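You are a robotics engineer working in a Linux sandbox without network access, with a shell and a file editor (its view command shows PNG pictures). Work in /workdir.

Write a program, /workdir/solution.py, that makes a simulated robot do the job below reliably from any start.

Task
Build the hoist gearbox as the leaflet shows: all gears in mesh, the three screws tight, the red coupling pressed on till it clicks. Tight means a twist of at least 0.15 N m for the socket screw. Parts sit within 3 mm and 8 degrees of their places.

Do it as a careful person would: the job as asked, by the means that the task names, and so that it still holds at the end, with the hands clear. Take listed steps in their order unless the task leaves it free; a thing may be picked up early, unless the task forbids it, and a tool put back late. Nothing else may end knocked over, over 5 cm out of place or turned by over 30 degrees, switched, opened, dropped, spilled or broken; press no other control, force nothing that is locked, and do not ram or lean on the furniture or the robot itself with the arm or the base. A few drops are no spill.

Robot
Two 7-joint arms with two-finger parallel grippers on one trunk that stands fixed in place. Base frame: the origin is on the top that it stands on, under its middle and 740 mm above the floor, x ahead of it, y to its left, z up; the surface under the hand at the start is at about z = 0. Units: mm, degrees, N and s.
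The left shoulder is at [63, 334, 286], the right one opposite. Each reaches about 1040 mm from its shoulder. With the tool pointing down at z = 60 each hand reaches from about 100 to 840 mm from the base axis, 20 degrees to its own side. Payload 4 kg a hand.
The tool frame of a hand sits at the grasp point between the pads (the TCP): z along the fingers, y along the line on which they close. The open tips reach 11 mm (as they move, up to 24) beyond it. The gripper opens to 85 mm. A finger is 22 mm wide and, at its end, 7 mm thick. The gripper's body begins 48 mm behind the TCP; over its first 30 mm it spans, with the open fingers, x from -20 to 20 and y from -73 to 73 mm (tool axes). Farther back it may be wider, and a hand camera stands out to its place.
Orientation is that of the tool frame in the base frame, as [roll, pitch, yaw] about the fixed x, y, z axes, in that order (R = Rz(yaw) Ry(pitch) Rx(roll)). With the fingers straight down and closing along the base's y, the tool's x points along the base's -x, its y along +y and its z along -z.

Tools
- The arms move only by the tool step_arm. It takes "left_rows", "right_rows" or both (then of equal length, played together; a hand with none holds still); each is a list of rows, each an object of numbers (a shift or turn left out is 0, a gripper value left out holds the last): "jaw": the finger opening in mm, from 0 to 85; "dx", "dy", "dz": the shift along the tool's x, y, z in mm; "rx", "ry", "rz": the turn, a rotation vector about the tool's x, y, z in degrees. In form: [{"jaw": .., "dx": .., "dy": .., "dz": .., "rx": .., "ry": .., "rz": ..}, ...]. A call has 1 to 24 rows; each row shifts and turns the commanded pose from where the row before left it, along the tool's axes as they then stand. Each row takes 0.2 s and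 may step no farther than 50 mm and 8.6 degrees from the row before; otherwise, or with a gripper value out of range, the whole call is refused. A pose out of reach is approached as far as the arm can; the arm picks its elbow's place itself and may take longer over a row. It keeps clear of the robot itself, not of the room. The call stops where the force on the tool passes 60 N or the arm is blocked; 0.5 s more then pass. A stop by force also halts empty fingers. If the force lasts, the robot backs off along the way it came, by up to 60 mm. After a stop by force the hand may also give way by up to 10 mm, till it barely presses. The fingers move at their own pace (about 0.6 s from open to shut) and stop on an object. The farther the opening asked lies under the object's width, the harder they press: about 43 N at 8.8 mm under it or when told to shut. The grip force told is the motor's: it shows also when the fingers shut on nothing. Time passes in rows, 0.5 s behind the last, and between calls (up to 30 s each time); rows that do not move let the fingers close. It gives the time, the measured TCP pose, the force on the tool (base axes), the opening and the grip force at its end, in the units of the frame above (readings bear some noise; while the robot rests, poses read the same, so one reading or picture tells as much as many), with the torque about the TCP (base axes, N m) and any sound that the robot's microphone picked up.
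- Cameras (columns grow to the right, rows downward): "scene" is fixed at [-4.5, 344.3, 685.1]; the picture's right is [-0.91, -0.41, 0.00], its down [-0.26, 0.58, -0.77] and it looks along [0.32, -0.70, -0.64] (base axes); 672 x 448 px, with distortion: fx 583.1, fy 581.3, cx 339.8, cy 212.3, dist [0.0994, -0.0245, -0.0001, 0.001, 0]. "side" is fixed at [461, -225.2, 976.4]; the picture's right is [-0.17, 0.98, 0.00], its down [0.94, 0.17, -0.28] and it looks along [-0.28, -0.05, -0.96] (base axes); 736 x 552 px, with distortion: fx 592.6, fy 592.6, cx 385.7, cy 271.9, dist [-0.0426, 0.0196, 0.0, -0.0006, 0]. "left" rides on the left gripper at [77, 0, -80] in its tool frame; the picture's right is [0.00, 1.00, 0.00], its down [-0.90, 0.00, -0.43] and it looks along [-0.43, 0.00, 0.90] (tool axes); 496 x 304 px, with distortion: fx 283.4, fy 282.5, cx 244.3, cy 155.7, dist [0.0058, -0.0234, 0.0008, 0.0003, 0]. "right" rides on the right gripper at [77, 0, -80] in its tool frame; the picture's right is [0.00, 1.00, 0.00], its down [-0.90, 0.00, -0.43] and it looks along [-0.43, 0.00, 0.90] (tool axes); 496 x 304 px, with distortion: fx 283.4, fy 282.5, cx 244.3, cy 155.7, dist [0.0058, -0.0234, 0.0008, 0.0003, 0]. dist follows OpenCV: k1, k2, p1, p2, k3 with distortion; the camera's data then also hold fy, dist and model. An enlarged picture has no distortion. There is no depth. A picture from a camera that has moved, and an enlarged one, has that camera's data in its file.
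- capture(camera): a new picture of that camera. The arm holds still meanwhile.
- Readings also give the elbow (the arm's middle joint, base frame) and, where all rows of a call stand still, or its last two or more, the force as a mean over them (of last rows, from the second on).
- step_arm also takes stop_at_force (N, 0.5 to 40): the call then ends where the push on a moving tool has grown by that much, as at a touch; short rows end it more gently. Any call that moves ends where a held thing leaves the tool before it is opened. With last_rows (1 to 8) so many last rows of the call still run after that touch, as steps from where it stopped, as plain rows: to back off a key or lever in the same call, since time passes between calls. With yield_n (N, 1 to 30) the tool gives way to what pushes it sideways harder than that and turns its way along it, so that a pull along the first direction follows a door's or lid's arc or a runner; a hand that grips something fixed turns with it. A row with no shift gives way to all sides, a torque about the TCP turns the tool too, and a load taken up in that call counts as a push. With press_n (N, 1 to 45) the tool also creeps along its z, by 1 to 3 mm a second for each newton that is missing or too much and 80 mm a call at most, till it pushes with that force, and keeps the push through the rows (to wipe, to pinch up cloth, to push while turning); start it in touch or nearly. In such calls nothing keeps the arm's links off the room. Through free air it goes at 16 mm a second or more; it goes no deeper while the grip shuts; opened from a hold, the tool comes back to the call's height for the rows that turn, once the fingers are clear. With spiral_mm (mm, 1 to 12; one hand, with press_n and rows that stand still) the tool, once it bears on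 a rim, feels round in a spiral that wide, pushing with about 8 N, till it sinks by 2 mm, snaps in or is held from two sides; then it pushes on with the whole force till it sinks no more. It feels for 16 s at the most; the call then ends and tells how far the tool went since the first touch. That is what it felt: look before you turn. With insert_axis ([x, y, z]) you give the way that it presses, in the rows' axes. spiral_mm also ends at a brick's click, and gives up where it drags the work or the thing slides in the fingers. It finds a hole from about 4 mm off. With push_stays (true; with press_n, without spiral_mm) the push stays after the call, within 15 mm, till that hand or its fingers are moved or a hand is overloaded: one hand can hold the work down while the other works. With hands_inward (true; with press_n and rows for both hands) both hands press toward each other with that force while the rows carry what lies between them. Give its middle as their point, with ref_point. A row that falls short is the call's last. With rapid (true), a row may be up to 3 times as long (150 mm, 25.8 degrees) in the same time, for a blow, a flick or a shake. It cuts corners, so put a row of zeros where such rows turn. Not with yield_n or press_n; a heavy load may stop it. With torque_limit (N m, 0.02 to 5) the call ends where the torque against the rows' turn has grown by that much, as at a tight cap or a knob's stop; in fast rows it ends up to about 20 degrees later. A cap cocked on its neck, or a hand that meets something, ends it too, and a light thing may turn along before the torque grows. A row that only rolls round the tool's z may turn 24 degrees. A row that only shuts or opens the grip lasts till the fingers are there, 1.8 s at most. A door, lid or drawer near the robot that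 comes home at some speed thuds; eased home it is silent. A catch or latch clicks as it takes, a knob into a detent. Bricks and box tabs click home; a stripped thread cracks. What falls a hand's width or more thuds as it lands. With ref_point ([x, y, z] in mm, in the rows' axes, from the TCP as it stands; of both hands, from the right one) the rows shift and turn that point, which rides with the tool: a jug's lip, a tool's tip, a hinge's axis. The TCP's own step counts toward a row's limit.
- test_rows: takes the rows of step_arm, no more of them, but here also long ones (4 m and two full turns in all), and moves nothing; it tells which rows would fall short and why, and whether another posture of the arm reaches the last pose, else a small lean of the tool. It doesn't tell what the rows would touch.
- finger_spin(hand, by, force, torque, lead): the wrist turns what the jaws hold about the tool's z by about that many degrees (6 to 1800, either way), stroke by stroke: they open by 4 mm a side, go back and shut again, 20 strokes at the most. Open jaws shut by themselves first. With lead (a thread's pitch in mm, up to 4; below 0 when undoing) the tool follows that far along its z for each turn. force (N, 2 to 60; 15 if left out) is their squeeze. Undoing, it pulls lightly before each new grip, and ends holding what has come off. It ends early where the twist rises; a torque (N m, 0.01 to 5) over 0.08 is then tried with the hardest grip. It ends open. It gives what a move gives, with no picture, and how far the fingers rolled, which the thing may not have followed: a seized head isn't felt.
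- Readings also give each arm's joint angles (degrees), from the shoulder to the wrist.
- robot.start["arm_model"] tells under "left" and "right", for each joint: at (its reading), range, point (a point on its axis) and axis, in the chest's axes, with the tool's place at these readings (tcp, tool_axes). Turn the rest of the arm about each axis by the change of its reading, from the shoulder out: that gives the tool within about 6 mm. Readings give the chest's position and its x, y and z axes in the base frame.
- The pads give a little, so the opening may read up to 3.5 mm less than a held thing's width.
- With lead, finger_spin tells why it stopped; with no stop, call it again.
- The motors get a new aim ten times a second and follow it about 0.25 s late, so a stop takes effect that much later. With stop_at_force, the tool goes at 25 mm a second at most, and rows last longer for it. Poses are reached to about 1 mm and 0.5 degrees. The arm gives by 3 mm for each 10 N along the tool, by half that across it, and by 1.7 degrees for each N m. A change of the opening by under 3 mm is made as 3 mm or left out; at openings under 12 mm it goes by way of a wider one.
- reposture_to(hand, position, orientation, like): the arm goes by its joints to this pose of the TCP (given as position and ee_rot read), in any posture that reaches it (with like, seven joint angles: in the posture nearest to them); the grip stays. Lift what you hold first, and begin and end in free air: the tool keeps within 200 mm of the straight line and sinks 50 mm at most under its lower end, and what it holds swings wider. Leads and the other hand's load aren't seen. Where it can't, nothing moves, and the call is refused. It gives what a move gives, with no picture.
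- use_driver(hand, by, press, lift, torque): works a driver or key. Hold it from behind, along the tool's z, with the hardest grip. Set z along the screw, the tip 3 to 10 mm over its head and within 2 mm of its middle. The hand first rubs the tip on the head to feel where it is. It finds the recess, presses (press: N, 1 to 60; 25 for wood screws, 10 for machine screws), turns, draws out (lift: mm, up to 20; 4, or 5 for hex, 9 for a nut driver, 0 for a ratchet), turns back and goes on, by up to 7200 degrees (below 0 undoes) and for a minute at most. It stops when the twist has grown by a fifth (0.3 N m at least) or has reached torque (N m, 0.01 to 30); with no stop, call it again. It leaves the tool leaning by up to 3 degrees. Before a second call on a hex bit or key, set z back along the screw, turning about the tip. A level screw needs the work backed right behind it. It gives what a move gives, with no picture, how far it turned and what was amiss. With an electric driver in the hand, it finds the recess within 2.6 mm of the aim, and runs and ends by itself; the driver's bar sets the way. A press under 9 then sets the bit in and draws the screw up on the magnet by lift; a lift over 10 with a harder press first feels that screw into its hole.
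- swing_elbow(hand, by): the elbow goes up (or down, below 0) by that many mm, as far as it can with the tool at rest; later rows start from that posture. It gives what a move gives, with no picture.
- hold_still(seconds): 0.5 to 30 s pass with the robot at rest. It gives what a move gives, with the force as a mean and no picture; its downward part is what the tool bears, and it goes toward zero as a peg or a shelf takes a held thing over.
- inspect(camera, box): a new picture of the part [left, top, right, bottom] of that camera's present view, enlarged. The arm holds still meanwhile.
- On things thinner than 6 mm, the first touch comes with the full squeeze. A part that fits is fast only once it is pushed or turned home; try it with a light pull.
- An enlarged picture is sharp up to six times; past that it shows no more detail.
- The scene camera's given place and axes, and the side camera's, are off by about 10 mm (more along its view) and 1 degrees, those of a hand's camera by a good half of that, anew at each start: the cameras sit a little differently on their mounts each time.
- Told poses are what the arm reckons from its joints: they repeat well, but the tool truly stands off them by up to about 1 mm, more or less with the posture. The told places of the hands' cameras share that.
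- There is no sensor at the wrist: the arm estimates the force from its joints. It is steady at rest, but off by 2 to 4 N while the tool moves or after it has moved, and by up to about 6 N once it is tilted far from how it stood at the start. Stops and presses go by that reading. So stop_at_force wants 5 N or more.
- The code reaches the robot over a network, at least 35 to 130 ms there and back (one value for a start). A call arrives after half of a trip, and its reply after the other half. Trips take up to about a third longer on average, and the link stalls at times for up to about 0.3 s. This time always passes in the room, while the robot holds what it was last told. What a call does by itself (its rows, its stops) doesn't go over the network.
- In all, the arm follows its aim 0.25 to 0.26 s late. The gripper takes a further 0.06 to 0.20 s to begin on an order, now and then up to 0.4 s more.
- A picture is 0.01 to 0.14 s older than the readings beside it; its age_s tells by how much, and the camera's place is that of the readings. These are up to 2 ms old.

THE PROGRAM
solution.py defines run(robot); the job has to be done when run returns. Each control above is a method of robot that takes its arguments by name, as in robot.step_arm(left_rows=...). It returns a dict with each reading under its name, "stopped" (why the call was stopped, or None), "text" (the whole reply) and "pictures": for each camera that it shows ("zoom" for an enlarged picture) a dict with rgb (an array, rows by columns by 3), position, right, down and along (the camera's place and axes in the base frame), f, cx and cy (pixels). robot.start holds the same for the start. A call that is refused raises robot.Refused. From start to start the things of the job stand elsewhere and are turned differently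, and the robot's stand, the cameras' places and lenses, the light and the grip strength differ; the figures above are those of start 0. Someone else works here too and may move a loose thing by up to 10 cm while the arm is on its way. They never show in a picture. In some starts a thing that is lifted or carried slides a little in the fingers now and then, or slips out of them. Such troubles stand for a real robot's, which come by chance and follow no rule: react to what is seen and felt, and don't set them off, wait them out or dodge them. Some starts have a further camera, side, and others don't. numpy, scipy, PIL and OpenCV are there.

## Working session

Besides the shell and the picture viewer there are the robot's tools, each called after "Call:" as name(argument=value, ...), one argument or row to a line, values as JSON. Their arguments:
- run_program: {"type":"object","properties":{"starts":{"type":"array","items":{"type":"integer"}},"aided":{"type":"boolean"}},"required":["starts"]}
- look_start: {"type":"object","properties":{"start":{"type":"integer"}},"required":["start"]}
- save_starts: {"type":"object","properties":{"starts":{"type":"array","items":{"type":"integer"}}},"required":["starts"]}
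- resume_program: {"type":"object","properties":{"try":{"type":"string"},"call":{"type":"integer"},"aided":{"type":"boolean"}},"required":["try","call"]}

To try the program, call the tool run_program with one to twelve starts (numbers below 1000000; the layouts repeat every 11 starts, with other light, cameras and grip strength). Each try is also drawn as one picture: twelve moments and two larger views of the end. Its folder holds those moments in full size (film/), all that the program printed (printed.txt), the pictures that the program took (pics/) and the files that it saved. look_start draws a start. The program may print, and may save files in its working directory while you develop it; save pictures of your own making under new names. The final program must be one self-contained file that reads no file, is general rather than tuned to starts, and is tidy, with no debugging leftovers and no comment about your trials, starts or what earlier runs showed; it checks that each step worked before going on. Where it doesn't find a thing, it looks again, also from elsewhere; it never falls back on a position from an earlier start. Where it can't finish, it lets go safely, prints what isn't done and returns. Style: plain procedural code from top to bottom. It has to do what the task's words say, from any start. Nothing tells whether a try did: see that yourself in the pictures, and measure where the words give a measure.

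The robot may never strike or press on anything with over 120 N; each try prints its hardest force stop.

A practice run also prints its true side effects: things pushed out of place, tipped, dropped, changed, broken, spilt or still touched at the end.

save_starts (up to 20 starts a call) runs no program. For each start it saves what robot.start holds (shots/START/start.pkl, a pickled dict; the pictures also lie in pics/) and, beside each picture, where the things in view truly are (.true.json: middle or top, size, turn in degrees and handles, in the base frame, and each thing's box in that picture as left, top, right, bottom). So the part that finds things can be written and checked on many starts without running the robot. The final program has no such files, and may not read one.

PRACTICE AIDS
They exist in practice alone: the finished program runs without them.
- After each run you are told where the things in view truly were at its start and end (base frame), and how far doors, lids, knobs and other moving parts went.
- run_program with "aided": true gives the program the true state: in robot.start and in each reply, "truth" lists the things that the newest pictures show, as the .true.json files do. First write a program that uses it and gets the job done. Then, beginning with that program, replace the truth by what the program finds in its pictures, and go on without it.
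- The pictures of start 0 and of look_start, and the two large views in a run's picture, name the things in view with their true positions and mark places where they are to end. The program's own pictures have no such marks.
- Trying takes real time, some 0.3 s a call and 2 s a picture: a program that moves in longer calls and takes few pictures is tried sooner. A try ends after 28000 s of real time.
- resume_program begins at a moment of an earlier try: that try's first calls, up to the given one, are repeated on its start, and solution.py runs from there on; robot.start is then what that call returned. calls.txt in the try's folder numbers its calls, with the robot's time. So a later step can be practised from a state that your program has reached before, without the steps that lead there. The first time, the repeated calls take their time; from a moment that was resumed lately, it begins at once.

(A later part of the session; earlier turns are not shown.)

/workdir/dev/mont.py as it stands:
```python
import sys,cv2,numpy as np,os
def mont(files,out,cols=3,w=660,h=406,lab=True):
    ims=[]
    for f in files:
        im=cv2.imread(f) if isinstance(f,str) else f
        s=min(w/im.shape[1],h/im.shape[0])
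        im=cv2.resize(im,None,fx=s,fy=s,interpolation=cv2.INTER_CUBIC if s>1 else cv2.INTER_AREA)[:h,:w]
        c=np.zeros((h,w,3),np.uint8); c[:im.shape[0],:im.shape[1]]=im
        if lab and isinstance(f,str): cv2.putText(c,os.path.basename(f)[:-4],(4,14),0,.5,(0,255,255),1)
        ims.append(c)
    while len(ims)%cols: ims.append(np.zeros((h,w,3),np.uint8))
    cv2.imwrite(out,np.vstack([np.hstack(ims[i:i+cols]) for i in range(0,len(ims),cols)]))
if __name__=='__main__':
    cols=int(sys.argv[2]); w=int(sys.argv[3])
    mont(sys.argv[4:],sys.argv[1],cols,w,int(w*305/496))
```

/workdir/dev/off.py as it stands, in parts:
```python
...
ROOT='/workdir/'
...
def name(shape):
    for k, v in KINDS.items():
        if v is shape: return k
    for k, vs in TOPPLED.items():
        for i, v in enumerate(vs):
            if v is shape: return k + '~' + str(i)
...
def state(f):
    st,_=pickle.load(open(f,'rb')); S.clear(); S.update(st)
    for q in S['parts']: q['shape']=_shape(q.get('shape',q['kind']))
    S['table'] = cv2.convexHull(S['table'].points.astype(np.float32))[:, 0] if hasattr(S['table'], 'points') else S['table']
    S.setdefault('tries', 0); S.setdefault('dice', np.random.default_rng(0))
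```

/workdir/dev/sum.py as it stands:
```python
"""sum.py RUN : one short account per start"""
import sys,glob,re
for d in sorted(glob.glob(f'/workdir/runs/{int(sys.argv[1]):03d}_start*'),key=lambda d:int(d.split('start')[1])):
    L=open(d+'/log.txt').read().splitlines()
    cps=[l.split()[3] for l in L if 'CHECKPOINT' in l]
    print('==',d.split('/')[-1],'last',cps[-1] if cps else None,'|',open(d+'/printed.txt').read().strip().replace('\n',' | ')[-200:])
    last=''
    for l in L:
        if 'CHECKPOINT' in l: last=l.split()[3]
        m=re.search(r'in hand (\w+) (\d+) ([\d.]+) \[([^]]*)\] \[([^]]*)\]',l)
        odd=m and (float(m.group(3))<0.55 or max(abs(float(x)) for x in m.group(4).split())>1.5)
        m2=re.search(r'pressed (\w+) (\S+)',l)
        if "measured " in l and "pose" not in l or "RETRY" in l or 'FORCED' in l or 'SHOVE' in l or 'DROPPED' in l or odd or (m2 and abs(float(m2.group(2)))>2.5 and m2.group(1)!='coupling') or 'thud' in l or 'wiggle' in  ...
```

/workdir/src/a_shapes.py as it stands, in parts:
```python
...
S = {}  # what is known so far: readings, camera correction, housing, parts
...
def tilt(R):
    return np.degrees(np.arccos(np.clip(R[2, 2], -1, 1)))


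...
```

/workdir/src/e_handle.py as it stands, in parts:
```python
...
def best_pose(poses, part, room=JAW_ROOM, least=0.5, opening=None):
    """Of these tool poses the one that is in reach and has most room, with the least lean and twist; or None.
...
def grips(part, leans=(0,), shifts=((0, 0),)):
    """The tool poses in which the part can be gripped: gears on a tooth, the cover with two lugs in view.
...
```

Call:
run_program(
  starts=[0,2,4,5,6,7,8,10],
)

```text
start 0: the program ran to its end; ended at 1758 s after 816 calls; force stops 0; side effects: none; picture: runs/037_start0/film.png
truly, at the start (base frame, mm): bronze bush middle [171.0, -205.0, 8.0], turned -59.0 degrees; bronze bush middle [225.0, -207.0, 8.0], turned -126.0 degrees; bronze bush middle [214.0, -304.0, 8.0], turned -116.0 degrees; bronze bush middle [222.0, -260.0, 8.0], turned -102.0 degrees; planet gear middle [136.0, -145.0, 8.0], turned -75.0 degrees; planet gear middle [135.0, -263.0, 8.0], turned -94.0 degrees; planet gear middle [179.0, -367.0, 8.0], turned -65.0 degrees; sun gear shaft middle [210.0, -486.0, 38.0], turned -81.0 degrees; ring gear middle [371.0, -463.0, 9.0], turned -82.0 degrees; gearbox cover middle [384.0, -280.0, 27.0], turned -30.0 degrees; socket screw middle [395.0, -35.0, 22.0], turned -90.0 degrees; socket screw middle [395.0, -75.0, 22.0], turned -90.0 degrees; socket screw middle [395.0, -115.0, 22.0], turned -90.0 degrees; drive coupling middle [266.0, -501.0, 15.0], turned -87.0 degrees; leaflet middle [584.0, -215.0, 133.0], turned -90.0 degrees; hex key middle [455.0, -75.0, 13.0], turned -90.0 degrees
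truly, at the end (base frame, mm): bronze bush middle [238.0, -61.0, 24.0], turned -30.0 degrees; bronze bush middle [255.0, -90.0, 24.0], turned -115.0 degrees; bronze bush middle [238.0, -120.0, 24.0], turned -73.0 degrees; bronze bush middle [289.0, -90.0, 24.0], turned -84.0 degrees; planet gear middle [289.0, -89.0, 24.0], turned -88.0 degrees; planet gear middle [238.0, -119.0, 26.0], turned -109.0 degrees; planet gear middle [238.0, -60.0, 24.0], turned 8.0 degrees; sun gear shaft middle [255.0, -90.0, 54.0], turned 170.0 degrees; ring gear middle [256.0, -90.0, 25.0], turned -5.0 degrees; gearbox cover middle [244.0, -90.0, 43.0], turned -90.0 degrees; socket screw middle [296.0, -18.0, 28.0], turned -84.0 degrees; socket screw middle [172.0, -90.0, 28.0], turned 33.0 degrees; socket screw middle [296.0, -162.0, 28.0], turned 163.0 degrees; drive coupling middle [255.0, -90.0, 91.0], turned -120.0 degrees; leaflet middle [584.0, -215.0, 133.0], turned -90.0 degrees; hex key middle [455.0, -75.0, 13.0], turned -90.0 degrees
The gearbox is built.
2094 324

start 2: the program ran to its end; ended at 1797 s after 950 calls; force stops 0; side effects: none; picture: runs/037_start2/film.png
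truly, at the start (base frame, mm): bronze bush middle [252.0, -228.0, 8.0], turned -101.0 degrees; bronze bush middle [144.0, -215.0, 8.0], turned -67.0 degrees; bronze bush middle [233.0, -333.0, 8.0], turned -88.0 degrees; bronze bush middle [231.0, -376.0, 8.0], turned -120.0 degrees; planet gear middle [77.0, -105.0, 8.0], turned -89.0 degrees; planet gear middle [199.0, -222.0, 8.0], turned -66.0 degrees; planet gear middle [181.0, -320.0, 8.0], turned -72.0 degrees; sun gear shaft middle [125.0, -476.0, 38.0], turned -109.0 degrees; ring gear middle [377.0, -463.0, 9.0], turned -103.0 degrees; gearbox cover middle [384.0, -280.0, 27.0], turned -30.0 degrees; socket screw middle [395.0, -35.0, 22.0], turned -90.0 degrees; socket screw middle [395.0, -75.0, 22.0], turned -90.0 degrees; socket screw middle [395.0, -115.0, 22.0], turned -90.0 degrees; drive coupling middle [232.0, -488.0, 15.0], turned -81.0 degrees; hex key middle [455.0, -75.0, 13.0], turned -90.0 degrees; leaflet middle [586.0, -206.0, 133.0], turned -89.0 degrees
truly, at the end (base frame, mm): bronze bush middle [255.0, -90.0, 24.0], turned -49.0 degrees; bronze bush middle [238.0, -119.0, 24.0], turned -20.0 degrees; bronze bush middle [289.0, -90.0, 24.0], turned -156.0 degrees; bronze bush middle [238.0, -61.0, 24.0], turned -54.0 degrees; planet gear middle [289.0, -90.0, 24.0], turned -123.0 degrees; planet gear middle [238.0, -60.0, 24.0], turned -26.0 degrees; planet gear middle [239.0, -119.0, 24.0], turned -27.0 degrees; sun gear shaft middle [255.0, -90.0, 54.0], turned 3.0 degrees; ring gear middle [256.0, -89.0, 25.0], turned 42.0 degrees; gearbox cover middle [243.0, -91.0, 43.0], turned -90.0 degrees; socket screw middle [297.0, -18.0, 28.0], turned -93.0 degrees; socket screw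 middle [296.0, -162.0, 28.0], turned 41.0 degrees; socket screw middle [172.0, -90.0, 28.0], turned 35.0 degrees; drive coupling middle [255.0, -90.0, 91.0], turned 2.0 degrees; leaflet middle [586.0, -206.0, 133.0], turned -89.0 degrees; hex key middle [455.0, -75.0, 13.0], turned -90.0 degrees
The gearbox is built.
2012 167

start 4: the program ran to its end; ended at 2222 s after 908 calls; force stops 0; side effects: none; picture: runs/037_start4/film.png
truly, at the start (base frame, mm): bronze bush middle [182.0, -167.0, 8.0], turned -115.0 degrees; bronze bush middle [158.0, -299.0, 8.0], turned -71.0 degrees; bronze bush middle [252.0, -332.0, 8.0], turned -69.0 degrees; bronze bush middle [259.0, -395.0, 8.0], turned -102.0 degrees; planet gear middle [83.0, -121.0, 8.0], turned -54.0 degrees; planet gear middle [212.0, -243.0, 8.0], turned -83.0 degrees; planet gear middle [204.0, -389.0, 8.0], turned -62.0 degrees; sun gear shaft middle [207.0, -499.0, 38.0], turned -78.0 degrees; ring gear middle [386.0, -459.0, 9.0], turned -94.0 degrees; gearbox cover middle [384.0, -280.0, 27.0], turned -30.0 degrees; socket screw middle [395.0, -35.0, 22.0], turned -90.0 degrees; socket screw middle [395.0, -75.0, 22.0], turned -90.0 degrees; socket screw middle [395.0, -115.0, 22.0], turned -90.0 degrees; drive coupling middle [150.0, -469.0, 15.0], turned -119.0 degrees; leaflet middle [584.0, -215.0, 133.0], turned -90.0 degrees; hex key middle [455.0, -75.0, 13.0], turned -90.0 degrees
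truly, at the end (base frame, mm): bronze bush middle [289.0, -90.0, 24.0], turned -56.0 degrees; bronze bush middle [238.0, -119.0, 24.0], turned -41.0 degrees; bronze bush middle [238.0, -61.0, 24.0], turned 11.0 degrees; bronze bush middle [255.0, -90.0, 24.0], turned -16.0 degrees; planet gear middle [289.0, -89.0, 24.0], turned -88.0 degrees; planet gear middle [238.0, -60.0, 24.0], turned -63.0 degrees; planet gear middle [238.0, -119.0, 24.0], turned 9.0 degrees; sun gear shaft middle [297.0, -112.0, 40.0], turned 111.0 degrees; ring gear middle [255.0, -89.0, 25.0], turned -14.0 degrees; gearbox cover middle [384.0, -280.0, 27.0], turned -30.0 degrees; socket screw middle [395.0, -35.0, 22.0], turned -90.0 degrees; socket screw middle [395.0, -75.0, 22.0], turned -90.0 degrees; socket screw middle [395.0, -115.0, 22.0], turned -90.0 degrees; drive coupling middle [150.0, -469.0, 15.0], turned -119.0 degrees; leaflet middle [584.0, -215.0, 133.0], turned -90.0 degrees; hex key middle [455.0, -75.0, 13.0], turned -90.0 degrees
Stopped: the hand did not get to its place (None). Not fitted: sun, cover, screw, coupling
2559 817

start 5: the program ran to its end; ended at 1644 s after 808 calls; force stops 0; side effects: none; picture: runs/037_start5/film.png
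truly, at the start (base frame, mm): bronze bush middle [217.0, -247.0, 8.0], turned -73.0 degrees; bronze bush middle [254.0, -261.0, 8.0], turned -115.0 degrees; bronze bush middle [192.0, -202.0, 8.0], turned -95.0 degrees; bronze bush middle [198.0, -395.0, 8.0], turned -95.0 degrees; planet gear middle [59.0, -104.0, 8.0], turned -76.0 degrees; planet gear middle [101.0, -235.0, 8.0], turned -91.0 degrees; planet gear middle [210.0, -333.0, 8.0], turned -65.0 degrees; sun gear shaft middle [91.0, -422.0, 38.0], turned -119.0 degrees; ring gear middle [403.0, -467.0, 9.0], turned -89.0 degrees; gearbox cover middle [384.0, -280.0, 27.0], turned -30.0 degrees; socket screw middle [395.0, -35.0, 22.0], turned -90.0 degrees; socket screw middle [395.0, -75.0, 22.0], turned -90.0 degrees; socket screw middle [395.0, -115.0, 22.0], turned -90.0 degrees; drive coupling middle [237.0, -497.0, 15.0], turned -65.0 degrees; hex key middle [455.0, -75.0, 13.0], turned -90.0 degrees; thrust washer middle [420.0, 145.0, 12.0], turned -90.0 degrees
truly, at the end (base frame, mm): bronze bush middle [238.0, -61.0, 24.0], turned -36.0 degrees; bronze bush middle [255.0, -90.0, 24.0], turned -45.0 degrees; bronze bush middle [289.0, -90.0, 24.0], turned -10.0 degrees; bronze bush middle [238.0, -119.0, 24.0], turned -16.0 degrees; planet gear middle [289.0, -90.0, 24.0], turned -110.0 degrees; planet gear middle [238.0, -119.0, 25.0], turned 153.0 degrees; planet gear middle [238.0, -60.0, 24.0], turned -14.0 degrees; sun gear shaft middle [256.0, -90.0, 54.0], turned -14.0 degrees; ring gear middle [255.0, -90.0, 25.0], turned -14.0 degrees; gearbox cover middle [244.0, -90.0, 43.0], turned -90.0 degrees; socket screw middle [296.0, -18.0, 28.0], turned -88.0 degrees; socket screw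 middle [172.0, -90.0, 28.0], turned 25.0 degrees; socket screw middle [297.0, -162.0, 28.0], turned 155.0 degrees; drive coupling middle [256.0, -90.0, 91.0], turned -119.0 degrees; leaflet middle [584.0, -215.0, 133.0], turned -90.0 degrees; hex key middle [455.0, -75.0, 13.0], turned -90.0 degrees
The gearbox is built.
2013 213

start 6: the program ran to its end; ended at 1669 s after 799 calls; force stops 0; side effects: none; picture: runs/037_start6/film.png
truly, at the start (base frame, mm): bronze bush middle [220.0, -187.0, 8.0], turned -61.0 degrees; bronze bush middle [212.0, -313.0, 8.0], turned -87.0 degrees; bronze bush middle [217.0, -274.0, 8.0], turned -80.0 degrees; bronze bush middle [157.0, -269.0, 8.0], turned -55.0 degrees; planet gear middle [76.0, -102.0, 8.0], turned -121.0 degrees; planet gear middle [117.0, -191.0, 8.0], turned -41.0 degrees; planet gear middle [182.0, -363.0, 8.0], turned -98.0 degrees; sun gear shaft middle [193.0, -501.0, 38.0], turned -89.0 degrees; ring gear middle [361.0, -486.0, 9.0], turned -90.0 degrees; gearbox cover middle [384.0, -280.0, 27.0], turned -30.0 degrees; socket screw middle [395.0, -35.0, 22.0], turned -90.0 degrees; socket screw middle [395.0, -75.0, 22.0], turned -90.0 degrees; socket screw middle [395.0, -115.0, 22.0], turned -90.0 degrees; drive coupling middle [155.0, -424.0, 15.0], turned -107.0 degrees; leaflet middle [584.0, -215.0, 133.0], turned -90.0 degrees; hex key middle [455.0, -75.0, 13.0], turned -90.0 degrees
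truly, at the end (base frame, mm): bronze bush middle [255.0, -90.0, 24.0], turned -134.0 degrees; bronze bush middle [238.0, -61.0, 24.0], turned -27.0 degrees; bronze bush middle [289.0, -90.0, 24.0], turned -110.0 degrees; bronze bush middle [238.0, -119.0, 24.0], turned -34.0 degrees; planet gear middle [289.0, -90.0, 24.0], turned -160.0 degrees; planet gear middle [238.0, -60.0, 24.0], turned -64.0 degrees; planet gear middle [238.0, -119.0, 24.0], turned 79.0 degrees; ring gear middle [255.0, -89.0, 25.0], turned -6.0 degrees; gearbox cover middle [243.0, -90.0, 43.0], turned -90.0 degrees; socket screw middle [296.0, -18.0, 28.0], turned -85.0 degrees; socket screw middle [172.0, -90.0, 28.0], turned 123.0 degrees; socket screw middle [297.0, -162.0, 28.0], turned 162.0 degrees; drive coupling middle [255.0, -89.0, 91.0], turned 0.0 degrees; leaflet middle [584.0, -215.0, 133.0], turned -90.0 degrees; hex key middle [455.0, -75.0, 13.0], turned -90.0 degrees; brake disc middle [390.0, 530.0, 10.0], turned -70.0 degrees
The gearbox is built.
2003 248

start 7: the program ran to its end; ended at 1712 s after 827 calls; force stops 0; side effects: none; picture: runs/037_start7/film.png
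truly, at the start (base frame, mm): bronze bush middle [175.0, -223.0, 8.0], turned -116.0 degrees; bronze bush middle [251.0, -205.0, 8.0], turned -97.0 degrees; bronze bush middle [247.0, -307.0, 8.0], turned -115.0 degrees; bronze bush middle [280.0, -409.0, 8.0], turned -111.0 degrees; planet gear middle [111.0, -146.0, 8.0], turned -67.0 degrees; planet gear middle [187.0, -302.0, 8.0], turned -44.0 degrees; planet gear middle [171.0, -409.0, 8.0], turned -54.0 degrees; sun gear shaft middle [81.0, -452.0, 38.0], turned -71.0 degrees; ring gear middle [402.0, -449.0, 9.0], turned -88.0 degrees; gearbox cover middle [384.0, -280.0, 27.0], turned -30.0 degrees; socket screw middle [395.0, -35.0, 22.0], turned -90.0 degrees; socket screw middle [395.0, -75.0, 22.0], turned -90.0 degrees; socket screw middle [395.0, -115.0, 22.0], turned -90.0 degrees; drive coupling middle [238.0, -455.0, 15.0], turned -119.0 degrees; hex key middle [455.0, -75.0, 13.0], turned -90.0 degrees; leaflet middle [584.0, -215.0, 133.0], turned -90.0 degrees
truly, at the end (base frame, mm): bronze bush middle [238.0, -119.0, 24.0], turned 11.0 degrees; bronze bush middle [289.0, -90.0, 24.0], turned -87.0 degrees; bronze bush middle [238.0, -61.0, 24.0], turned -53.0 degrees; bronze bush middle [255.0, -90.0, 24.0], turned -52.0 degrees; planet gear middle [289.0, -90.0, 24.0], turned -87.0 degrees; planet gear middle [238.0, -119.0, 24.0], turned -16.0 degrees; planet gear middle [238.0, -61.0, 25.0], turned 34.0 degrees; sun gear shaft middle [255.0, -90.0, 54.0], turned -102.0 degrees; ring gear middle [256.0, -90.0, 25.0], turned -14.0 degrees; gearbox cover middle [244.0, -90.0, 43.0], turned -90.0 degrees; socket screw middle [297.0, -18.0, 28.0], turned -100.0 degrees; socket screw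 middle [172.0, -90.0, 28.0], turned 30.0 degrees; socket screw middle [297.0, -162.0, 28.0], turned 161.0 degrees; drive coupling middle [255.0, -89.0, 91.0], turned 0.0 degrees; leaflet middle [584.0, -215.0, 133.0], turned -90.0 degrees; hex key middle [455.0, -75.0, 13.0], turned -90.0 degrees
The gearbox is built.
1970 236

start 8: the program ran to its end; ended at 475 s after 313 calls; force stops 0; side effects: none; picture: runs/037_start8/film.png
truly, at the start (base frame, mm): bronze bush middle [347.0, -148.0, 8.0], turned -74.0 degrees; bronze bush middle [261.0, -264.0, 8.0], turned -118.0 degrees; bronze bush middle [166.0, -335.0, 8.0], turned -62.0 degrees; bronze bush middle [230.0, -303.0, 8.0], turned -108.0 degrees; planet gear middle [106.0, -127.0, 8.0], turned -97.0 degrees; planet gear middle [70.0, -235.0, 8.0], turned -65.0 degrees; planet gear middle [165.0, -266.0, 8.0], turned -57.0 degrees; sun gear shaft middle [201.0, -507.0, 38.0], turned -101.0 degrees; ring gear middle [360.0, -459.0, 9.0], turned -89.0 degrees; gearbox cover middle [384.0, -280.0, 27.0], turned -30.0 degrees; socket screw middle [395.0, -35.0, 22.0], turned -90.0 degrees; socket screw middle [395.0, -75.0, 22.0], turned -90.0 degrees; socket screw middle [395.0, -115.0, 22.0], turned -90.0 degrees; drive coupling middle [208.0, -438.0, 15.0], turned -87.0 degrees; hex key middle [455.0, -75.0, 13.0], turned -90.0 degrees; thrust washer middle [420.0, 145.0, 12.0], turned -90.0 degrees
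truly, at the end (base frame, mm): bronze bush middle [255.0, -90.0, 24.0], turned -66.0 degrees; bronze bush middle [289.0, -90.0, 24.0], turned 160.0 degrees; bronze bush middle [284.0, -127.0, 24.0], turned -16.0 degrees; bronze bush middle [238.0, -61.0, 24.0], turned 4.0 degrees; planet gear middle [106.0, -127.0, 8.0], turned -97.0 degrees; planet gear middle [70.0, -235.0, 8.0], turned -65.0 degrees; planet gear middle [165.0, -266.0, 8.0], turned -57.0 degrees; sun gear shaft middle [201.0, -507.0, 38.0], turned -101.0 degrees; ring gear middle [360.0, -459.0, 9.0], turned -89.0 degrees; gearbox cover middle [384.0, -280.0, 27.0], turned -30.0 degrees; socket screw middle [395.0, -35.0, 22.0], turned -90.0 degrees; socket screw middle [395.0, -75.0, 22.0], turned -90.0 degrees; socket screw middle [395.0, -115.0, 22.0], turned -90.0 degrees; drive coupling middle [208.0, -438.0, 15.0], turned -87.0 degrees; leaflet middle [588.0, -230.0, 133.0], turned -90.0 degrees; hex key middle [455.0, -75.0, 13.0], turned -90.0 degrees
Stopped: there is no free place on the table. Not fitted: bush, ring, planet, sun, cover, screw, coupling
551 64

start 10: the program ran to its end; ended at 635 s after 392 calls; force stops 0; side effects: none; picture: runs/037_start10/film.png
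truly, at the start (base frame, mm): bronze bush middle [262.0, -236.0, 8.0], turned -71.0 degrees; bronze bush middle [235.0, -284.0, 8.0], turned -80.0 degrees; bronze bush middle [260.0, -327.0, 8.0], turned -88.0 degrees; bronze bush middle [220.0, -380.0, 8.0], turned -100.0 degrees; planet gear middle [208.0, -218.0, 8.0], turned -73.0 degrees; planet gear middle [131.0, -242.0, 8.0], turned -57.0 degrees; planet gear middle [174.0, -323.0, 8.0], turned -59.0 degrees; sun gear shaft middle [109.0, -415.0, 38.0], turned -123.0 degrees; ring gear middle [360.0, -448.0, 9.0], turned -91.0 degrees; gearbox cover middle [384.0, -280.0, 27.0], turned -30.0 degrees; socket screw middle [395.0, -35.0, 22.0], turned -90.0 degrees; socket screw middle [395.0, -75.0, 22.0], turned -90.0 degrees; socket screw middle [395.0, -115.0, 22.0], turned -90.0 degrees; drive coupling middle [245.0, -471.0, 15.0], turned -54.0 degrees; leaflet middle [584.0, -195.0, 133.0], turned -90.0 degrees; hex key middle [455.0, -75.0, 13.0], turned -90.0 degrees
truly, at the end (base frame, mm): bronze bush middle [255.0, -90.0, 24.0], turned -61.0 degrees; bronze bush middle [238.0, -61.0, 24.0], turned -29.0 degrees; bronze bush middle [289.0, -90.0, 24.0], turned -93.0 degrees; bronze bush middle [233.0, -81.0, 24.0], turned 17.0 degrees; planet gear middle [208.0, -218.0, 8.0], turned -73.0 degrees; planet gear middle [131.0, -242.0, 8.0], turned -57.0 degrees; planet gear middle [174.0, -323.0, 8.0], turned -59.0 degrees; sun gear shaft middle [109.0, -415.0, 38.0], turned -123.0 degrees; ring gear middle [360.0, -448.0, 9.0], turned -91.0 degrees; gearbox cover middle [354.0, -309.0, 27.0], turned -30.0 degrees; socket screw middle [395.0, -35.0, 22.0], turned -90.0 degrees; socket screw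 middle [395.0, -75.0, 22.0], turned -90.0 degrees; socket screw middle [395.0, -115.0, 22.0], turned -90.0 degrees; drive coupling middle [245.0, -471.0, 15.0], turned -54.0 degrees; leaflet middle [584.0, -195.0, 133.0], turned -90.0 degrees; hex key middle [455.0, -75.0, 13.0], turned -90.0 degrees
Stopped: there is no free place on the table. Not fitted: bush, ring, planet, sun, cover, screw, coupling
789 151
```

```bash
cd /workdir && python3 dev/sum.py 37 | cut -c1-150
```

```text
== 037_start0 last coupling1 | The gearbox is built. | 2094 324
     survey [74 t123] RETRY something is in the way
     survey [125 t227] measured cover 65 0.94 [ 338.84 -300.69   -0.49] -1.87 0.00
     survey [129 t238] measured bush 67 0.93 [ 224.85 -208.05   -0.03] -1.08 0.00
     ring1 [287 t481] FORCED ('planet', 0) [ 12.54 -15.64  -0.  ] [ 300.37 -104.99   66.29]
     ring1 [290 t485] RETRY it slipped out of the fingers
     ring1 [290 t485] DROPPED planet [ 300.6 -105.4  121.4]
     drop484.7 [334 t580] measured planet~0 110 -0.26 [475.07 -93.04 -12.92] 90.34 29.08
     drop484.7 [341 t611] measured planet~0 112 0.16 [469.06 -89.7   -2.43] -89.33 9.45
     drop484.7 [345 t638] measured planet 114 0.95 [ 300.49 -104.75   33.24] 8.91 1.87
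     drop484.7 [366 t669] pressed planet 10.14
     planet2 [443 t803] pressed planet 2.64
     planet3 [465 t845] FORCED ('sun', 0) [  6.69 -41.63  -0.  ] [ 260.04 -131.47   64.69]
     planet3 [468 t848] RETRY it slipped out of the fingers
     planet3 [468 t848] DROPPED sun [ 260.5 -132.   139.3]
     drop848.3 [511 t942] measured sun~0 152 0.63 [ 300.87 -115.01   26.61] 14.60 19.06
     screw3 [742 t1598] FORCED ('coupling', 0) [  0.76 -25.33  -0.  ] [ 254.42 -115.59  101.32]
     screw3 [745 t1601] RETRY it slipped out of the fingers
     screw3 [745 t1601] DROPPED coupling [ 255.7 -115.5  155. ]
     drop1601.4 [771 t1680] measured coupling~0 188 0.70 [ 248.89 -246.77   -0.08] -138.18 0.00
== 037_start2 last coupling1 | The gearbox is built. | 2012 167
     bush1 [117 t175] FORCED ('bush', 1) [  4.2  -32.04  -0.  ] [ 293.12 -122.81   66.42]
     bush1 [120 t178] RETRY it slipped out of the fingers
     bush1 [120 t178] DROPPED bush [ 293.1 -122.9  120.5]
     drop178.2 [169 t240] measured bush 76 0.34 [389.26 -69.83  22.06] 5.42 30.51
     drop178.2 [173 t252] measured bush 78 0.08 [388.23 -27.37  16.31] 4.13 35.50
     drop178.2 [180 t274] measured bush~0 80 0.54 [452.7  -75.87   8.49] 0.92 10.09
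     drop178.2 [188 t284] RETRY the grip missed
     drop178.2 [238 t352] measured bush 109 0.33 [392.26 -66.33  26.89] 2.44 27.87
     drop178.2 [246 t372] measured bush 111 0.33 [394.55 -70.25  17.87] -0.58 16.66
     drop178.2 [253 t392] measured bush 113 0.34 [389.78 -27.69  15.04] 3.59 32.29
     drop178.2 [257 t403] measured bush~0 115 0.47 [452.35 -76.68   6.92] 0.92 10.52
     drop178.2 [261 t414] measured bush~0 117 0.49 [452.4  -75.58   0.06] -90.00 0.00
     drop178.2 [265 t427] measured bush 119 0.93 [ 293.03 -122.87   16.08] -0.42 0.20
     drop178.2 [267 t433] RETRY it is no longer where it was
     drop178.2 [321 t506] measured bush 152 0.33 [393.66 -29.75  17.95] -0.43 20.59
     drop178.2 [325 t516] measured bush~0 154 0.50 [452.4  -75.59   0.06] -90.03 0.00
     drop178.2 [329 t530] measured bush 156 0.86 [ 264.34 -113.26   16.5 ] -0.46 0.34
     bush4 [409 t648] FORCED ('ring', 0) [ 10.59 -32.12  -0.  ] [ 265.11 -122.88   65.03]
     bush4 [412 t651] RETRY it slipped out of the fingers
     bush4 [412 t651] DROPPED ring [ 305.5 -161.7  120.5]
     drop651.2 [464 t732] measured ring 195 0.88 [ 267.7  -126.84   21.02] 2.92 2.93
     planet1 [552 t873] pressed planet 10.74
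     screw1 [697 t1194] FORCED ('screw', 1) [3.63 0.24 0.  ] [175.85 -90.66 100.29]
     screw1 [700 t1197] RETRY it slipped out of the fingers
     screw1 [700 t1197] DROPPED screw [168.7 -90.5 167. ]
     drop1197.4 [736 t1271] measured screw~1 242 0.79 [  99.72 -100.25   -0.  ] -0.25 0.00
     screw2 [820 t1482] RETRY the grip missed
     screw2 [852 t1548] measured screw~0 261 0.55 [ 318.7  -281.33   -0.15] -62.17 0.00
== 037_start4 last drop561.9 | Stopped: the hand did not get to its place (None). Not fitted: sun, cover, screw, coupling | 2559 817
     ring1 [233 t386] pressed planet 10.04
     planet3 [334 t559] FORCED ('sun', 0) [ 2.05 -9.55 -0.  ] [256.18 -98.77  66.28]
     planet3 [337 t562] RETRY it slipped out of the fingers
     planet3 [337 t562] DROPPED sun [257.3 -98.7 140.5]
     drop561.9 [377 t638] measured sun~0 98 -0.76 [ 119.37 -582.42  -21.2 ] -179.94 12.41
     drop561.9 [382 t680] measured sun~0 100 0.49 [ 318.21 -103.51   33.16] -158.51 9.59
     drop561.9 [408 t740] measured sun~0 112 0.09 [ 187.71 -589.15    4.77] 177.37 2.27
     drop561.9 [413 t783] measured sun~0 114 0.48 [ 315.76 -104.55   30.51] -159.41 3.13
     drop561.9 [413 t783] RETRY a sun was not found
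     drop561.9 [448 t860] measured sun~0 132 -0.89 [ 127.15 -582.04  -22.99] 172.14 21.85
     drop561.9 [453 t902] measured sun~0 134 0.33 [ 298.98 -111.97   15.28] 15.98 14.45
     drop561.9 [482 t989] measured sun~0 144 0.47 [ 301.73 -109.19   24.54] 17.98 26.51
     drop561.9 [482 t989] RETRY a sun was not found
     drop561.9 [524 t1078] measured sun~0 164 -1.78 [ 104.89 -579.85  -38.96] 8.42 13.52
     drop561.9 [528 t1117] measured sun~0 166 0.31 [274.94 -22.55  10.05] 170.84 14.65
     drop561.9 [559 t1205] measured sun~0 178 0.36 [ 283.14 -105.28   39.5 ] 6.05 32.45
     drop561.9 [559 t1205] RETRY a sun was not found
     drop561.9 [596 t1306] measured sun~0 197 0.39 [ 302.64 -110.48   10.33] 21.60 29.50
     drop561.9 [623 t1367] measured sun~0 208 0.15 [  99.8  -590.26    6.53] 2.58 2.56
     drop561.9 [627 t1408] measured sun~0 210 0.42 [ 295.88 -110.47   31.56] 15.59 1.64
     drop561.9 [627 t1408] RETRY a sun was not found
     drop561.9 [666 t1491] measured sun~0 228 -1.24 [ 119.95 -582.59  -26.95] 2.13 11.48
     drop561.9 [670 t1530] measured sun~0 230 0.47 [ 318.25 -103.14   34.65] -158.27 10.79
     drop561.9 [702 t1616] measured sun~0 242 0.03 [ 313.53 -591.96   34.26] 4.65 14.73
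     drop561.9 [706 t1633] measured sun~0 244 0.20 [ 103.12 -595.8    29.15] 1.91 4.83
     drop561.9 [711 t1675] measured sun~0 246 0.40 [ 299.87 -110.23   23.46] 16.17 18.63
     drop561.9 [711 t1675] RETRY a sun was not found
     drop561.9 [751 t1755] measured sun~0 265 -0.89 [ 107.24 -581.3   -24.07] 6.15 16.57
     drop561.9 [756 t1797] measured sun~0 267 0.42 [ 302.23 -109.8    20.45] 19.88 32.42
     drop561.9 [794 t1916] measured sun~0 279 0.48 [ 301.6  -109.42   24.63] 17.84 26.03
     drop561.9 [794 t1916] RETRY a sun was not found
     drop561.9 [836 t2003] measured sun~0 298 -0.60 [ 125.6  -584.31  -14.69] 170.99 23.65
     drop561.9 [841 t2043] measured sun~0 300 0.38 [ 295.82 -110.67   30.77] 15.24 0.52
     drop561.9 [851 t2066] RETRY the hand did not get to its place (None)
     drop561.9 [890 t2152] measured sun~0 322 -1.77 [ 130.27 -578.7   -39.76] 173.15 10.70
     drop561.9 [894 t2190] measured sun~0 324 0.44 [ 295.85 -112.2    10.26] 15.65 8.17
     drop561.9 [905 t2214] RETRY the hand did not get to its place (None)
     drop561.9 [906 t2218] RETRY the hand did not get to its place (None)
== 037_start5 last coupling1 | The gearbox is built. | 2013 213
     survey [75 t125] RETRY something is in the way
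     survey [128 t225] measured cover 67 0.91 [ 340.2  -300.99   -0.14] -0.44 0.00
     survey [132 t237] measured bush 69 0.87 [ 254.28 -261.82    0.08] -0.43 0.00
     bush1 [185 t317] FORCED ('bush', 1) [ 13.1  -22.57  -0.  ] [ 301.87 -112.81   65.55]
     bush1 [188 t320] RETRY it slipped out of the fingers
     bush1 [188 t320] DROPPED bush [ 302.7 -113.   120.3]
     drop320.3 [241 t392] measured bush 108 0.33 [399.85 -33.63  20.2 ] -1.49 14.13
     drop320.3 [245 t403] measured bush~0 110 0.38 [452.53 -71.78  -0.03] -0.49 0.00
     drop320.3 [249 t416] measured bush 112 0.89 [ 301.82 -112.52   16.72] -0.39 0.03
     planet2 [452 t749] FORCED ('planet', 2) [  2.97 -11.89  -0.  ] [ 240.78 -132.1    65.07]
     planet2 [455 t753] RETRY it slipped out of the fingers
     planet2 [455 t753] DROPPED planet [ 241.7 -131.9  120.4]
     drop752.7 [494 t820] measured planet~0 159 0.27 [470.04 -76.45   0.3 ] -89.73 8.38
     drop752.7 [498 t848] measured planet 161 0.85 [ 247.01 -118.35   27.11] -20.28 41.18
     screw3 [760 t1526] FORCED ('coupling', 0) [ 10.08 -35.16  -0.  ] [ 264.51 -126.35  100.72]
     screw3 [763 t1529] RETRY it slipped out of the fingers
     screw3 [763 t1529] DROPPED coupling [ 265.5 -126.4  154. ]
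     drop1529.4 [787 t1604] measured coupling 200 0.70 [ 265.26 -126.28   47.09] -4.04 0.38
== 037_start6 last coupling1 | The gearbox is built. | 2003 248
     bush1 [99 t151] RETRY it is no longer where it was
     bush1 [148 t215] measured bush 73 0.82 [ 257.29 -195.31    0.01] -1.49 0.00
     planet2 [341 t520] FORCED ('planet', 2) [  5.55 -18.88  -0.  ] [ 243.54 -137.95   65.8 ]
     planet2 [344 t524] RETRY it slipped out of the fingers
     planet2 [344 t524] DROPPED planet [ 243.8 -138.5  120.9]
     drop523.6 [379 t591] measured planet 119 0.72 [ 245.31 -117.07   28.92] -8.83 41.39
     sun1 [453 t722] FORCED ('cover', 0) [ 6.53 -8.7  -0.  ] [260.47 -99.2  102.57]
     sun1 [456 t725] RETRY it slipped out of the fingers
     sun1 [456 t725] DROPPED cover [260.1 -98.6 184.7]
     drop725.4 [505 t852] measured cover 152 0.72 [ 279.45 -119.97   38.33] -69.34 32.64
     screw1 [596 t1102] FORCED ('screw', 1) [36.77  2.38  0.  ] [208.87 -88.26 100.16]
     screw1 [599 t1105] RETRY it slipped out of the fingers
     screw1 [599 t1105] DROPPED screw [202.9 -88.  167. ]
     drop1105.3 [625 t1153] measured screw~0 175 0.25 [393.07  -8.29  11.81] 174.49 23.07
     drop1105.3 [629 t1167] measured screw~0 177 0.48 [ 462.88 -112.07    0.  ] 4.09 0.00
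     drop1105.3 [633 t1182] measured screw~0 179 0.42 [466.87 -30.29   5.79] 86.24 18.39
     drop1105.3 [641 t1236] measured screw 183 0.84 [209.66 -87.31  48.5 ] -0.55 1.41
== 037_start7 last coupling1 | The gearbox is built. | 1970 236
     bush3 [178 t266] FORCED ('bush', 3) [ 10.89 -32.53  -0.  ] [ 247.62 -152.23   66.45]
     bush3 [181 t269] RETRY it slipped out of the fingers
     bush3 [181 t269] DROPPED bush [ 248.9 -151.5  119.7]
     drop268.8 [226 t337] measured bush~0 75 0.27 [405.87 -14.18  49.4 ] 88.96 16.90
     drop268.8 [230 t349] measured bush~0 77 0.69 [ 250.99 -143.07   15.95] -95.78 6.07
     drop268.8 [232 t354] RETRY it is no longer where it was
     drop268.8 [277 t429] measured bush~0 103 0.29 [391.2  -22.78  10.92] 0.59 5.17
     drop268.8 [281 t442] measured bush~0 105 0.78 [ 262.23 -114.55   15.95] 80.43 7.17
     ring1 [377 t591] pressed planet 10.84
     ring1 [383 t599] pressed planet 9.94
     planet3 [472 t745] FORCED ('sun', 0) [ 2.02 -9.59 -0.  ] [ 256.82 -100.09   64.45]
     planet3 [475 t748] RETRY it slipped out of the fingers
     planet3 [475 t748] DROPPED sun [ 256.7 -100.6  138.7]
     drop748.0 [515 t836] measured sun~0 152 0.27 [ 336.57 -561.45   17.93] 90.92 6.33
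     drop748.0 [519 t856] measured sun~0 154 0.11 [ 470.2  -580.75    8.62] 179.53 7.20
     drop748.0 [523 t872] measured sun~0 156 0.07 [ 182.78 -588.3     1.16] -179.12 15.27
     drop748.0 [528 t915] measured sun~0 158 0.61 [ 300.26 -116.2    25.  ] 7.94 17.67
     screw3 [767 t1571] FORCED ('coupling', 0) [ 13.81 -45.61  -0.  ] [ 268.1  -135.89  101.72]
     screw3 [770 t1574] RETRY it slipped out of the fingers
     screw3 [770 t1574] DROPPED coupling [ 268.7 -137.3  154.9]
     drop1574.2 [803 t1673] measured coupling 194 0.78 [ 268.08 -135.6    48.06] 5.45 0.18
== 037_start8 last drop369.6 | Stopped: there is no free place on the table. Not fitted: bush, ring, planet, sun, cover, screw, coupling | 551 64
     bush1 [106 t162] FORCED ('bush', 1) [  3.26 -36.84  -0.  ] [ 290.81 -127.89   66.52]
     bush1 [109 t165] RETRY it slipped out of the fingers
     bush1 [109 t165] DROPPED bush [ 291.4 -127.7  119.6]
     drop165.0 [161 t237] measured bush~0 75 0.62 [ 296.   -137.59   18.98] -46.73 32.36
     bush3 [238 t366] FORCED ('bush', 3) [ 4.54 -6.36 -0.  ] [ 242.44 -126.     65.2 ]
     bush3 [241 t370] RETRY it slipped out of the fingers
     bush3 [241 t370] DROPPED bush [ 243.  -125.6  118.9]
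     drop369.6 [294 t445] measured bush~0 117 0.67 [ 283.54 -129.37   15.99] 74.58 5.07
== 037_start10 last drop522.7 | Stopped: there is no free place on the table. Not fitted: bush, ring, planet, sun, cover, screw, coupling | 789 151
     survey [76 t126] RETRY something is in the way
     survey [129 t235] measured cover 67 0.86 [ 359.61 -299.68   -0.15] -0.01 0.00
     survey [133 t247] measured bush 69 0.88 [ 263.09 -236.88    0.  ] -1.81 0.00
     bush1 [181 t322] FORCED ('bush', 1) [  8.02 -14.51  -0.  ] [ 295.04 -105.62   65.74]
     bush1 [184 t325] RETRY it slipped out of the fingers
     bush1 [184 t325] DROPPED bush [ 295.4 -105.7  120.1]
     drop325.1 [234 t379] measured bush 108 0.36 [397.6  -31.36  18.66] -2.29 13.73
     drop325.1 [238 t391] measured bush 110 0.86 [ 294.65 -105.14   16.54] -0.46 0.25
     bush3 [316 t519] FORCED ('bush', 3) [ 39.16 -23.62  -0.  ] [ 277.84 -143.7    65.69]
     bush3 [319 t523] RETRY it slipped out of the fingers
     bush3 [319 t523] DROPPED bush [ 277.6 -143.7  119.7]
     drop522.7 [370 t589] measured bush 151 0.39 [390.88 -32.01  16.62] 0.56 17.07
     drop522.7 [374 t602] measured bush~0 153 0.67 [233.01 -80.78  16.03] -72.32 3.14
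```

```bash
cd /workdir && grep -n -A12 "CHECKPOINT survey" runs/037_start0/log.txt | cut -c1-170; grep -B1 -A10 "CHECKPOINT survey" runs/037_start10/log.txt | cut -c1-170; tail -12 runs/037_start8/log.txt | cut -c1-170
```

```text
22:[63 t105] CHECKPOINT survey call 63
23-[66 t110] examine bush 38 0.95 [ 224.7  -207.92    0.3 ] 0.00 True
24-[69 t114] grip bush lean 10.00 twist 3.45 off [-0.13  0.11 -0.9 ] [ 0.    0.1  -0.92] 15.90
25-[73 t123] push 8 True [ 299.73 -208.3    10.8 ] [-1.5, 1.2, 1.6]
26-[74 t123] in hand bush 39 0.98 [ 0.16  0.08 -0.03] [ 0.02  0.03 -0.  ]
27-[74 t123] RETRY something is in the way
28-[81 t137] push 8 False [ 224.94 -208.06  -11.59] [0.8, 1.0, 3.2]
29-[87 t142] examine planet 41 1.00 [ 178.44 -367.61   -0.25] 7.09 True
30-[88 t142] examine planet 42 1.00 [ 134.53 -263.31   -0.23] 1.68 True
31-[89 t142] examine planet 43 0.99 [ 135.15 -144.72   -0.24] -3.15 True
32-[90 t142] examine coupling 44 0.17 [ 265.06 -490.94    0.02] 33.29 True
33-[91 t142] examine sun 45 0.85 [ 209.28 -486.22   -0.21] 9.00 True
34-[92 t142] examine bush 46 0.95 [ 224.95 -208.11   -0.04] 0.00 True
[65 t108] examine ring 38 1.00 [ 359.97 -448.21   -0.98] -1.29 True
[65 t108] CHECKPOINT survey call 65
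[68 t113] examine bush 39 0.96 [ 261.85 -236.1     0.14] -0.00 True
[71 t118] grip bush lean 10.00 twist 5.01 off [0.28 0.51 0.18] [ 0.2  0.6 -0. ] 15.60
[75 t126] push 8 True [ 301.41 -208.21    6.55] [-0.8, 0.2, 1.5]
[76 t126] in hand bush 40 0.98 [-0.24  0.03  0.04] [ 0.01  0.1  -0.  ]
[76 t126] RETRY something is in the way
[83 t140] push 8 True [ 262.47 -237.07  -11.64] [-0.1, 1.2, 1.2]
[89 t145] examine planet 42 1.00 [ 207.62 -218.01   -0.22] -0.85 True
[90 t145] examine planet 43 1.00 [ 174.34 -323.19   -0.17] -11.25 True
[91 t145] examine planet 44 1.00 [ 130.79 -242.33   -0.21] -9.10 True
[92 t145] examine coupling 45 0.62 [ 245.58 -471.1    -0.18] -51.75 True
[281 t425] examine screw 108 0.76 [394.41 -75.48   9.98] -0.00 True
[282 t425] examine screw 109 0.82 [394.51 -35.54   9.99] 0.00 True
[283 t425] examine bush 110 0.24 [452.29 -75.92   0.  ] 0.00 True
[286 t429] examine ring 112 0.98 [ 358.72 -458.9    -0.43] 1.18 True
[287 t429] examine bush 113 0.22 [ 388.87 -101.59   -0.01] 0.00 True
[288 t429] examine bush 114 0.18 [451.62 -87.78  -0.01] 0.00 True
[290 t432] suspects bush []
[292 t436] identify bush 116 [254.69 -90.76  28.  ] [('bush~0', np.float64(0.7), 1), ('bush~0', np.float64(0.69), 1), ('bush~0', np.float64(0.69), 2), ('bush~0', np.float
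[294 t445] measured bush~0 117 0.67 [ 283.54 -129.37   15.99] 74.58 5.07
[296 t448] examine bush~0 118 0.75 [ 283.74 -128.64   16.2 ] 73.97 True
[299 t452] grip bush~0 lean 14.98 twist -58.93 off [ 0.65 -0.49  0.11] [ 0.65 -0.4   0.22] 16.30
[309 t468] push 8 False [ 284.38 -127.78    2.7 ] [-0.6, 1.2, 4.3]
```

```bash
cd /workdir && sed -n 1,22p runs/037_start0/log.txt | cut -c1-130; sed -n 35,66p runs/037_start0/log.txt | cut -c1-130; cd dev; cat > y9.py <<'EOF'
from off import *
state(ROOT+'runs/037_start0/state_survey.pkl')
for q in S['parts']: print(name(q['shape']),q['p'],tilt(q['R']), q['kind']=='bush' and best_pose(grips(q),q) is not None)
EOF
python3 y9.py
```

```text
[6 t15] examine housing 1 0.25 [ 364.53 -466.25    0.39] 44.36 False
[7 t15] examine housing 2 0.27 [ 383.12 -462.61    5.73] 114.07 False
[10 t22] examine housing 4 0.77 [254.76 -86.35  -0.4 ] 0.33 True
[26 t53] calibrated 8 [ 2.91 -0.2   1.27 -0.48  0.1   0.19] [254.42 -90.22   0.  ] -0.04 0.16
[29 t55] examine planet 14 1.00 [ 135.09 -144.91   -0.29] -3.17 True
[30 t55] examine sun 15 0.21 [ 345.98 -192.23   -0.  ] -29.31 True
[31 t55] examine screw 16 0.89 [ 394.28 -115.37   10.15] 0.00 True
[32 t55] examine screw 17 0.17 [244.93 -55.48   9.99] 0.00 True
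[33 t55] examine bush 18 0.93 [ 224.66 -207.94    0.13] 0.00 True
[34 t55] examine bush 19 0.85 [ 221.16 -261.1     0.06] -0.00 True
[35 t55] examine bush 20 0.91 [ 170.31 -205.21    0.01] -0.00 True
[38 t62] examine planet 22 1.00 [ 178.53 -367.15   -0.32] 7.01 True
[39 t62] examine planet 23 0.98 [ 134.7  -263.12   -0.22] 1.57 True
[40 t62] examine coupling 24 0.75 [ 265.42 -501.5    -0.26] 33.40 True
[41 t62] examine sun 25 0.91 [ 209.3  -485.8    -0.13] 9.03 True
[44 t69] examine bush 27 0.86 [ 213.45 -304.58   -0.04] 0.00 True
[49 t76] examine screw 30 0.25 [ 130.08 -140.48   10.01] -0.00 True
[58 t100] examine cover 33 0.84 [ 389.19 -270.27   -0.39] -0.09 True
[59 t100] examine screw 34 0.80 [394.4  -75.31  10.08] 0.00 True
[60 t100] examine screw 35 0.79 [394.47 -35.42  10.07] 0.00 True
[63 t105] examine ring 37 1.00 [ 370.02 -463.36   -0.54] -0.62 True
[63 t105] CHECKPOINT survey call 63
[93 t142] examine bush 47 0.86 [ 221.24 -260.88    0.02] -0.00 True
[94 t142] examine bush 48 0.82 [ 213.63 -304.71    0.03] 0.00 True
[95 t142] examine bush 49 0.88 [ 170.38 -205.09    0.05] -0.00 True
[98 t151] examine coupling 51 0.74 [ 265.32 -501.18   -0.27] 33.44 True
[103 t160] examine cover 54 0.81 [ 338.68 -300.83   -0.22] -1.82 True
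[106 t163] examine screw 56 0.22 [ 129.93 -140.49    9.99] -0.00 True
[111 t176] examine screw 58 0.78 [394.16 -75.35  10.  ] 0.00 True
[117 t188] examine screw 60 0.67 [ 393.95 -115.5    10.03] -0.00 True
[118 t188] examine screw 61 0.78 [394.15 -35.34  10.07] 0.00 True
[121 t191] examine ring 63 1.00 [ 369.93 -463.22   -0.63] -0.64 True
[121 t191] suspects cover [[339.0, -301.0], [321.0, -275.0], [316.0, -291.0], [308.0, -310.0], [334.0, -296.0], [327.0, -315.0], [
[123 t194] identify cover 64 [ 338.68 -300.83   26.88] [('cover', np.float64(0.87), 0), ('cover', np.float64(0.49), 5), ('cover', 
[125 t227] measured cover 65 0.94 [ 338.84 -300.69   -0.49] -1.87 0.00
[125 t227] suspects bush [[225.0, -208.0], [222.0, -205.0], [226.0, -209.0], [225.0, -207.0], [225.0, -205.0], [228.0, -209.0], [2
[127 t233] identify bush 66 [ 224.95 -208.11    8.11] [('bush', np.float64(0.92), 0), ('bush', np.float64(0.92), 0), ('bush', np.f
[129 t238] measured bush 67 0.93 [ 224.85 -208.05   -0.03] -1.08 0.00
[132 t244] examine bush 68 0.97 [ 225.02 -208.13    0.4 ] -1.08 True
[135 t249] grip bush lean 10.00 twist -17.26 off [ 0.69 -0.58 -0.23] [ 0.64 -0.48 -0.33] 15.10
[139 t260] push 8 False [ 365.31 -193.37    0.39] [-0.4, 0.1, 2.2]
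[145 t266] examine bush 69 0.95 [ 365.5  -193.57    0.07] -0.10 True
[150 t273] grip bush lean 0.00 twist 5.87 off [ 0.34  0.01 -0.68] [ 0.43  0.06 -0.58] 15.90
[151 t274] PLAN [('coupling', 0), ('planet', 0), ('sun', 0)]
[153 t277] in hand bush 70 0.95 [ 0.09  0.42 -0.  ] [-0.07  0.01  0.  ]
[158 t285] over [0.09 0.09 0.38] [0.03 0.02 0.1 ]
[159 t287] push 8 False [254.62 -90.74  16.08] [-1.4, 0.4, 2.8]
[162 t290] seated bush 71 0.97 [ 0.16 -0.22  0.59] [ 0.08 -0.07 10.1 ]
[162 t290] CHECKPOINT bush1 call 162
[165 t294] examine bush 72 0.96 [ 221.25 -261.06    0.44] 0.00 True
[168 t298] grip bush lean 20.00 twist -3.00 off [ 0.19  0.33 -1.24] [ 0.37  0.31 -1.41] 15.90
[172 t307] push 8 False [ 342.53 -184.79    0.35] [-1.0, 0.3, 4.5]
[178 t314] examine bush 73 0.95 [ 342.81 -184.33    0.08] 9.67 True
[181 t318] grip bush lean 0.00 twist 2.45 off [ 0.18  0.07 -0.27] [ 0.18  0.07 -0.17] 15.90
housing [254.42 -90.22   0.  ] 0.0 False
planet [ 135.09 -144.91   -0.29] 2.699869328381916e-06 False
screw [ 394.28 -115.37   10.15] 0.0 False
bush [ 224.66 -207.94    0.13] 0.0 False
bush [ 221.16 -261.1     0.06] 0.0 False
bush [ 170.31 -205.21    0.01] 0.0 False
planet [ 178.53 -367.15   -0.32] 2.4148365394514667e-06 False
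planet [ 134.7  -263.12   -0.22] 2.091309789151873e-06 False
coupling [ 265.42 -501.5    -0.26] 1.7075472925031877e-06 False
sun [ 209.3  -485.8    -0.13] 1.9090959104164224e-06 False
bush [ 213.45 -304.58   -0.04] 0.0 False
cover [ 389.19 -270.27   -0.39] 1.9090959104164224e-06 False
screw [394.4  -75.31  10.08] 0.0 False
screw [394.47 -35.42  10.07] 0.0 False
ring [ 370.02 -463.36   -0.54] 1.7075472925031877e-06 False
```

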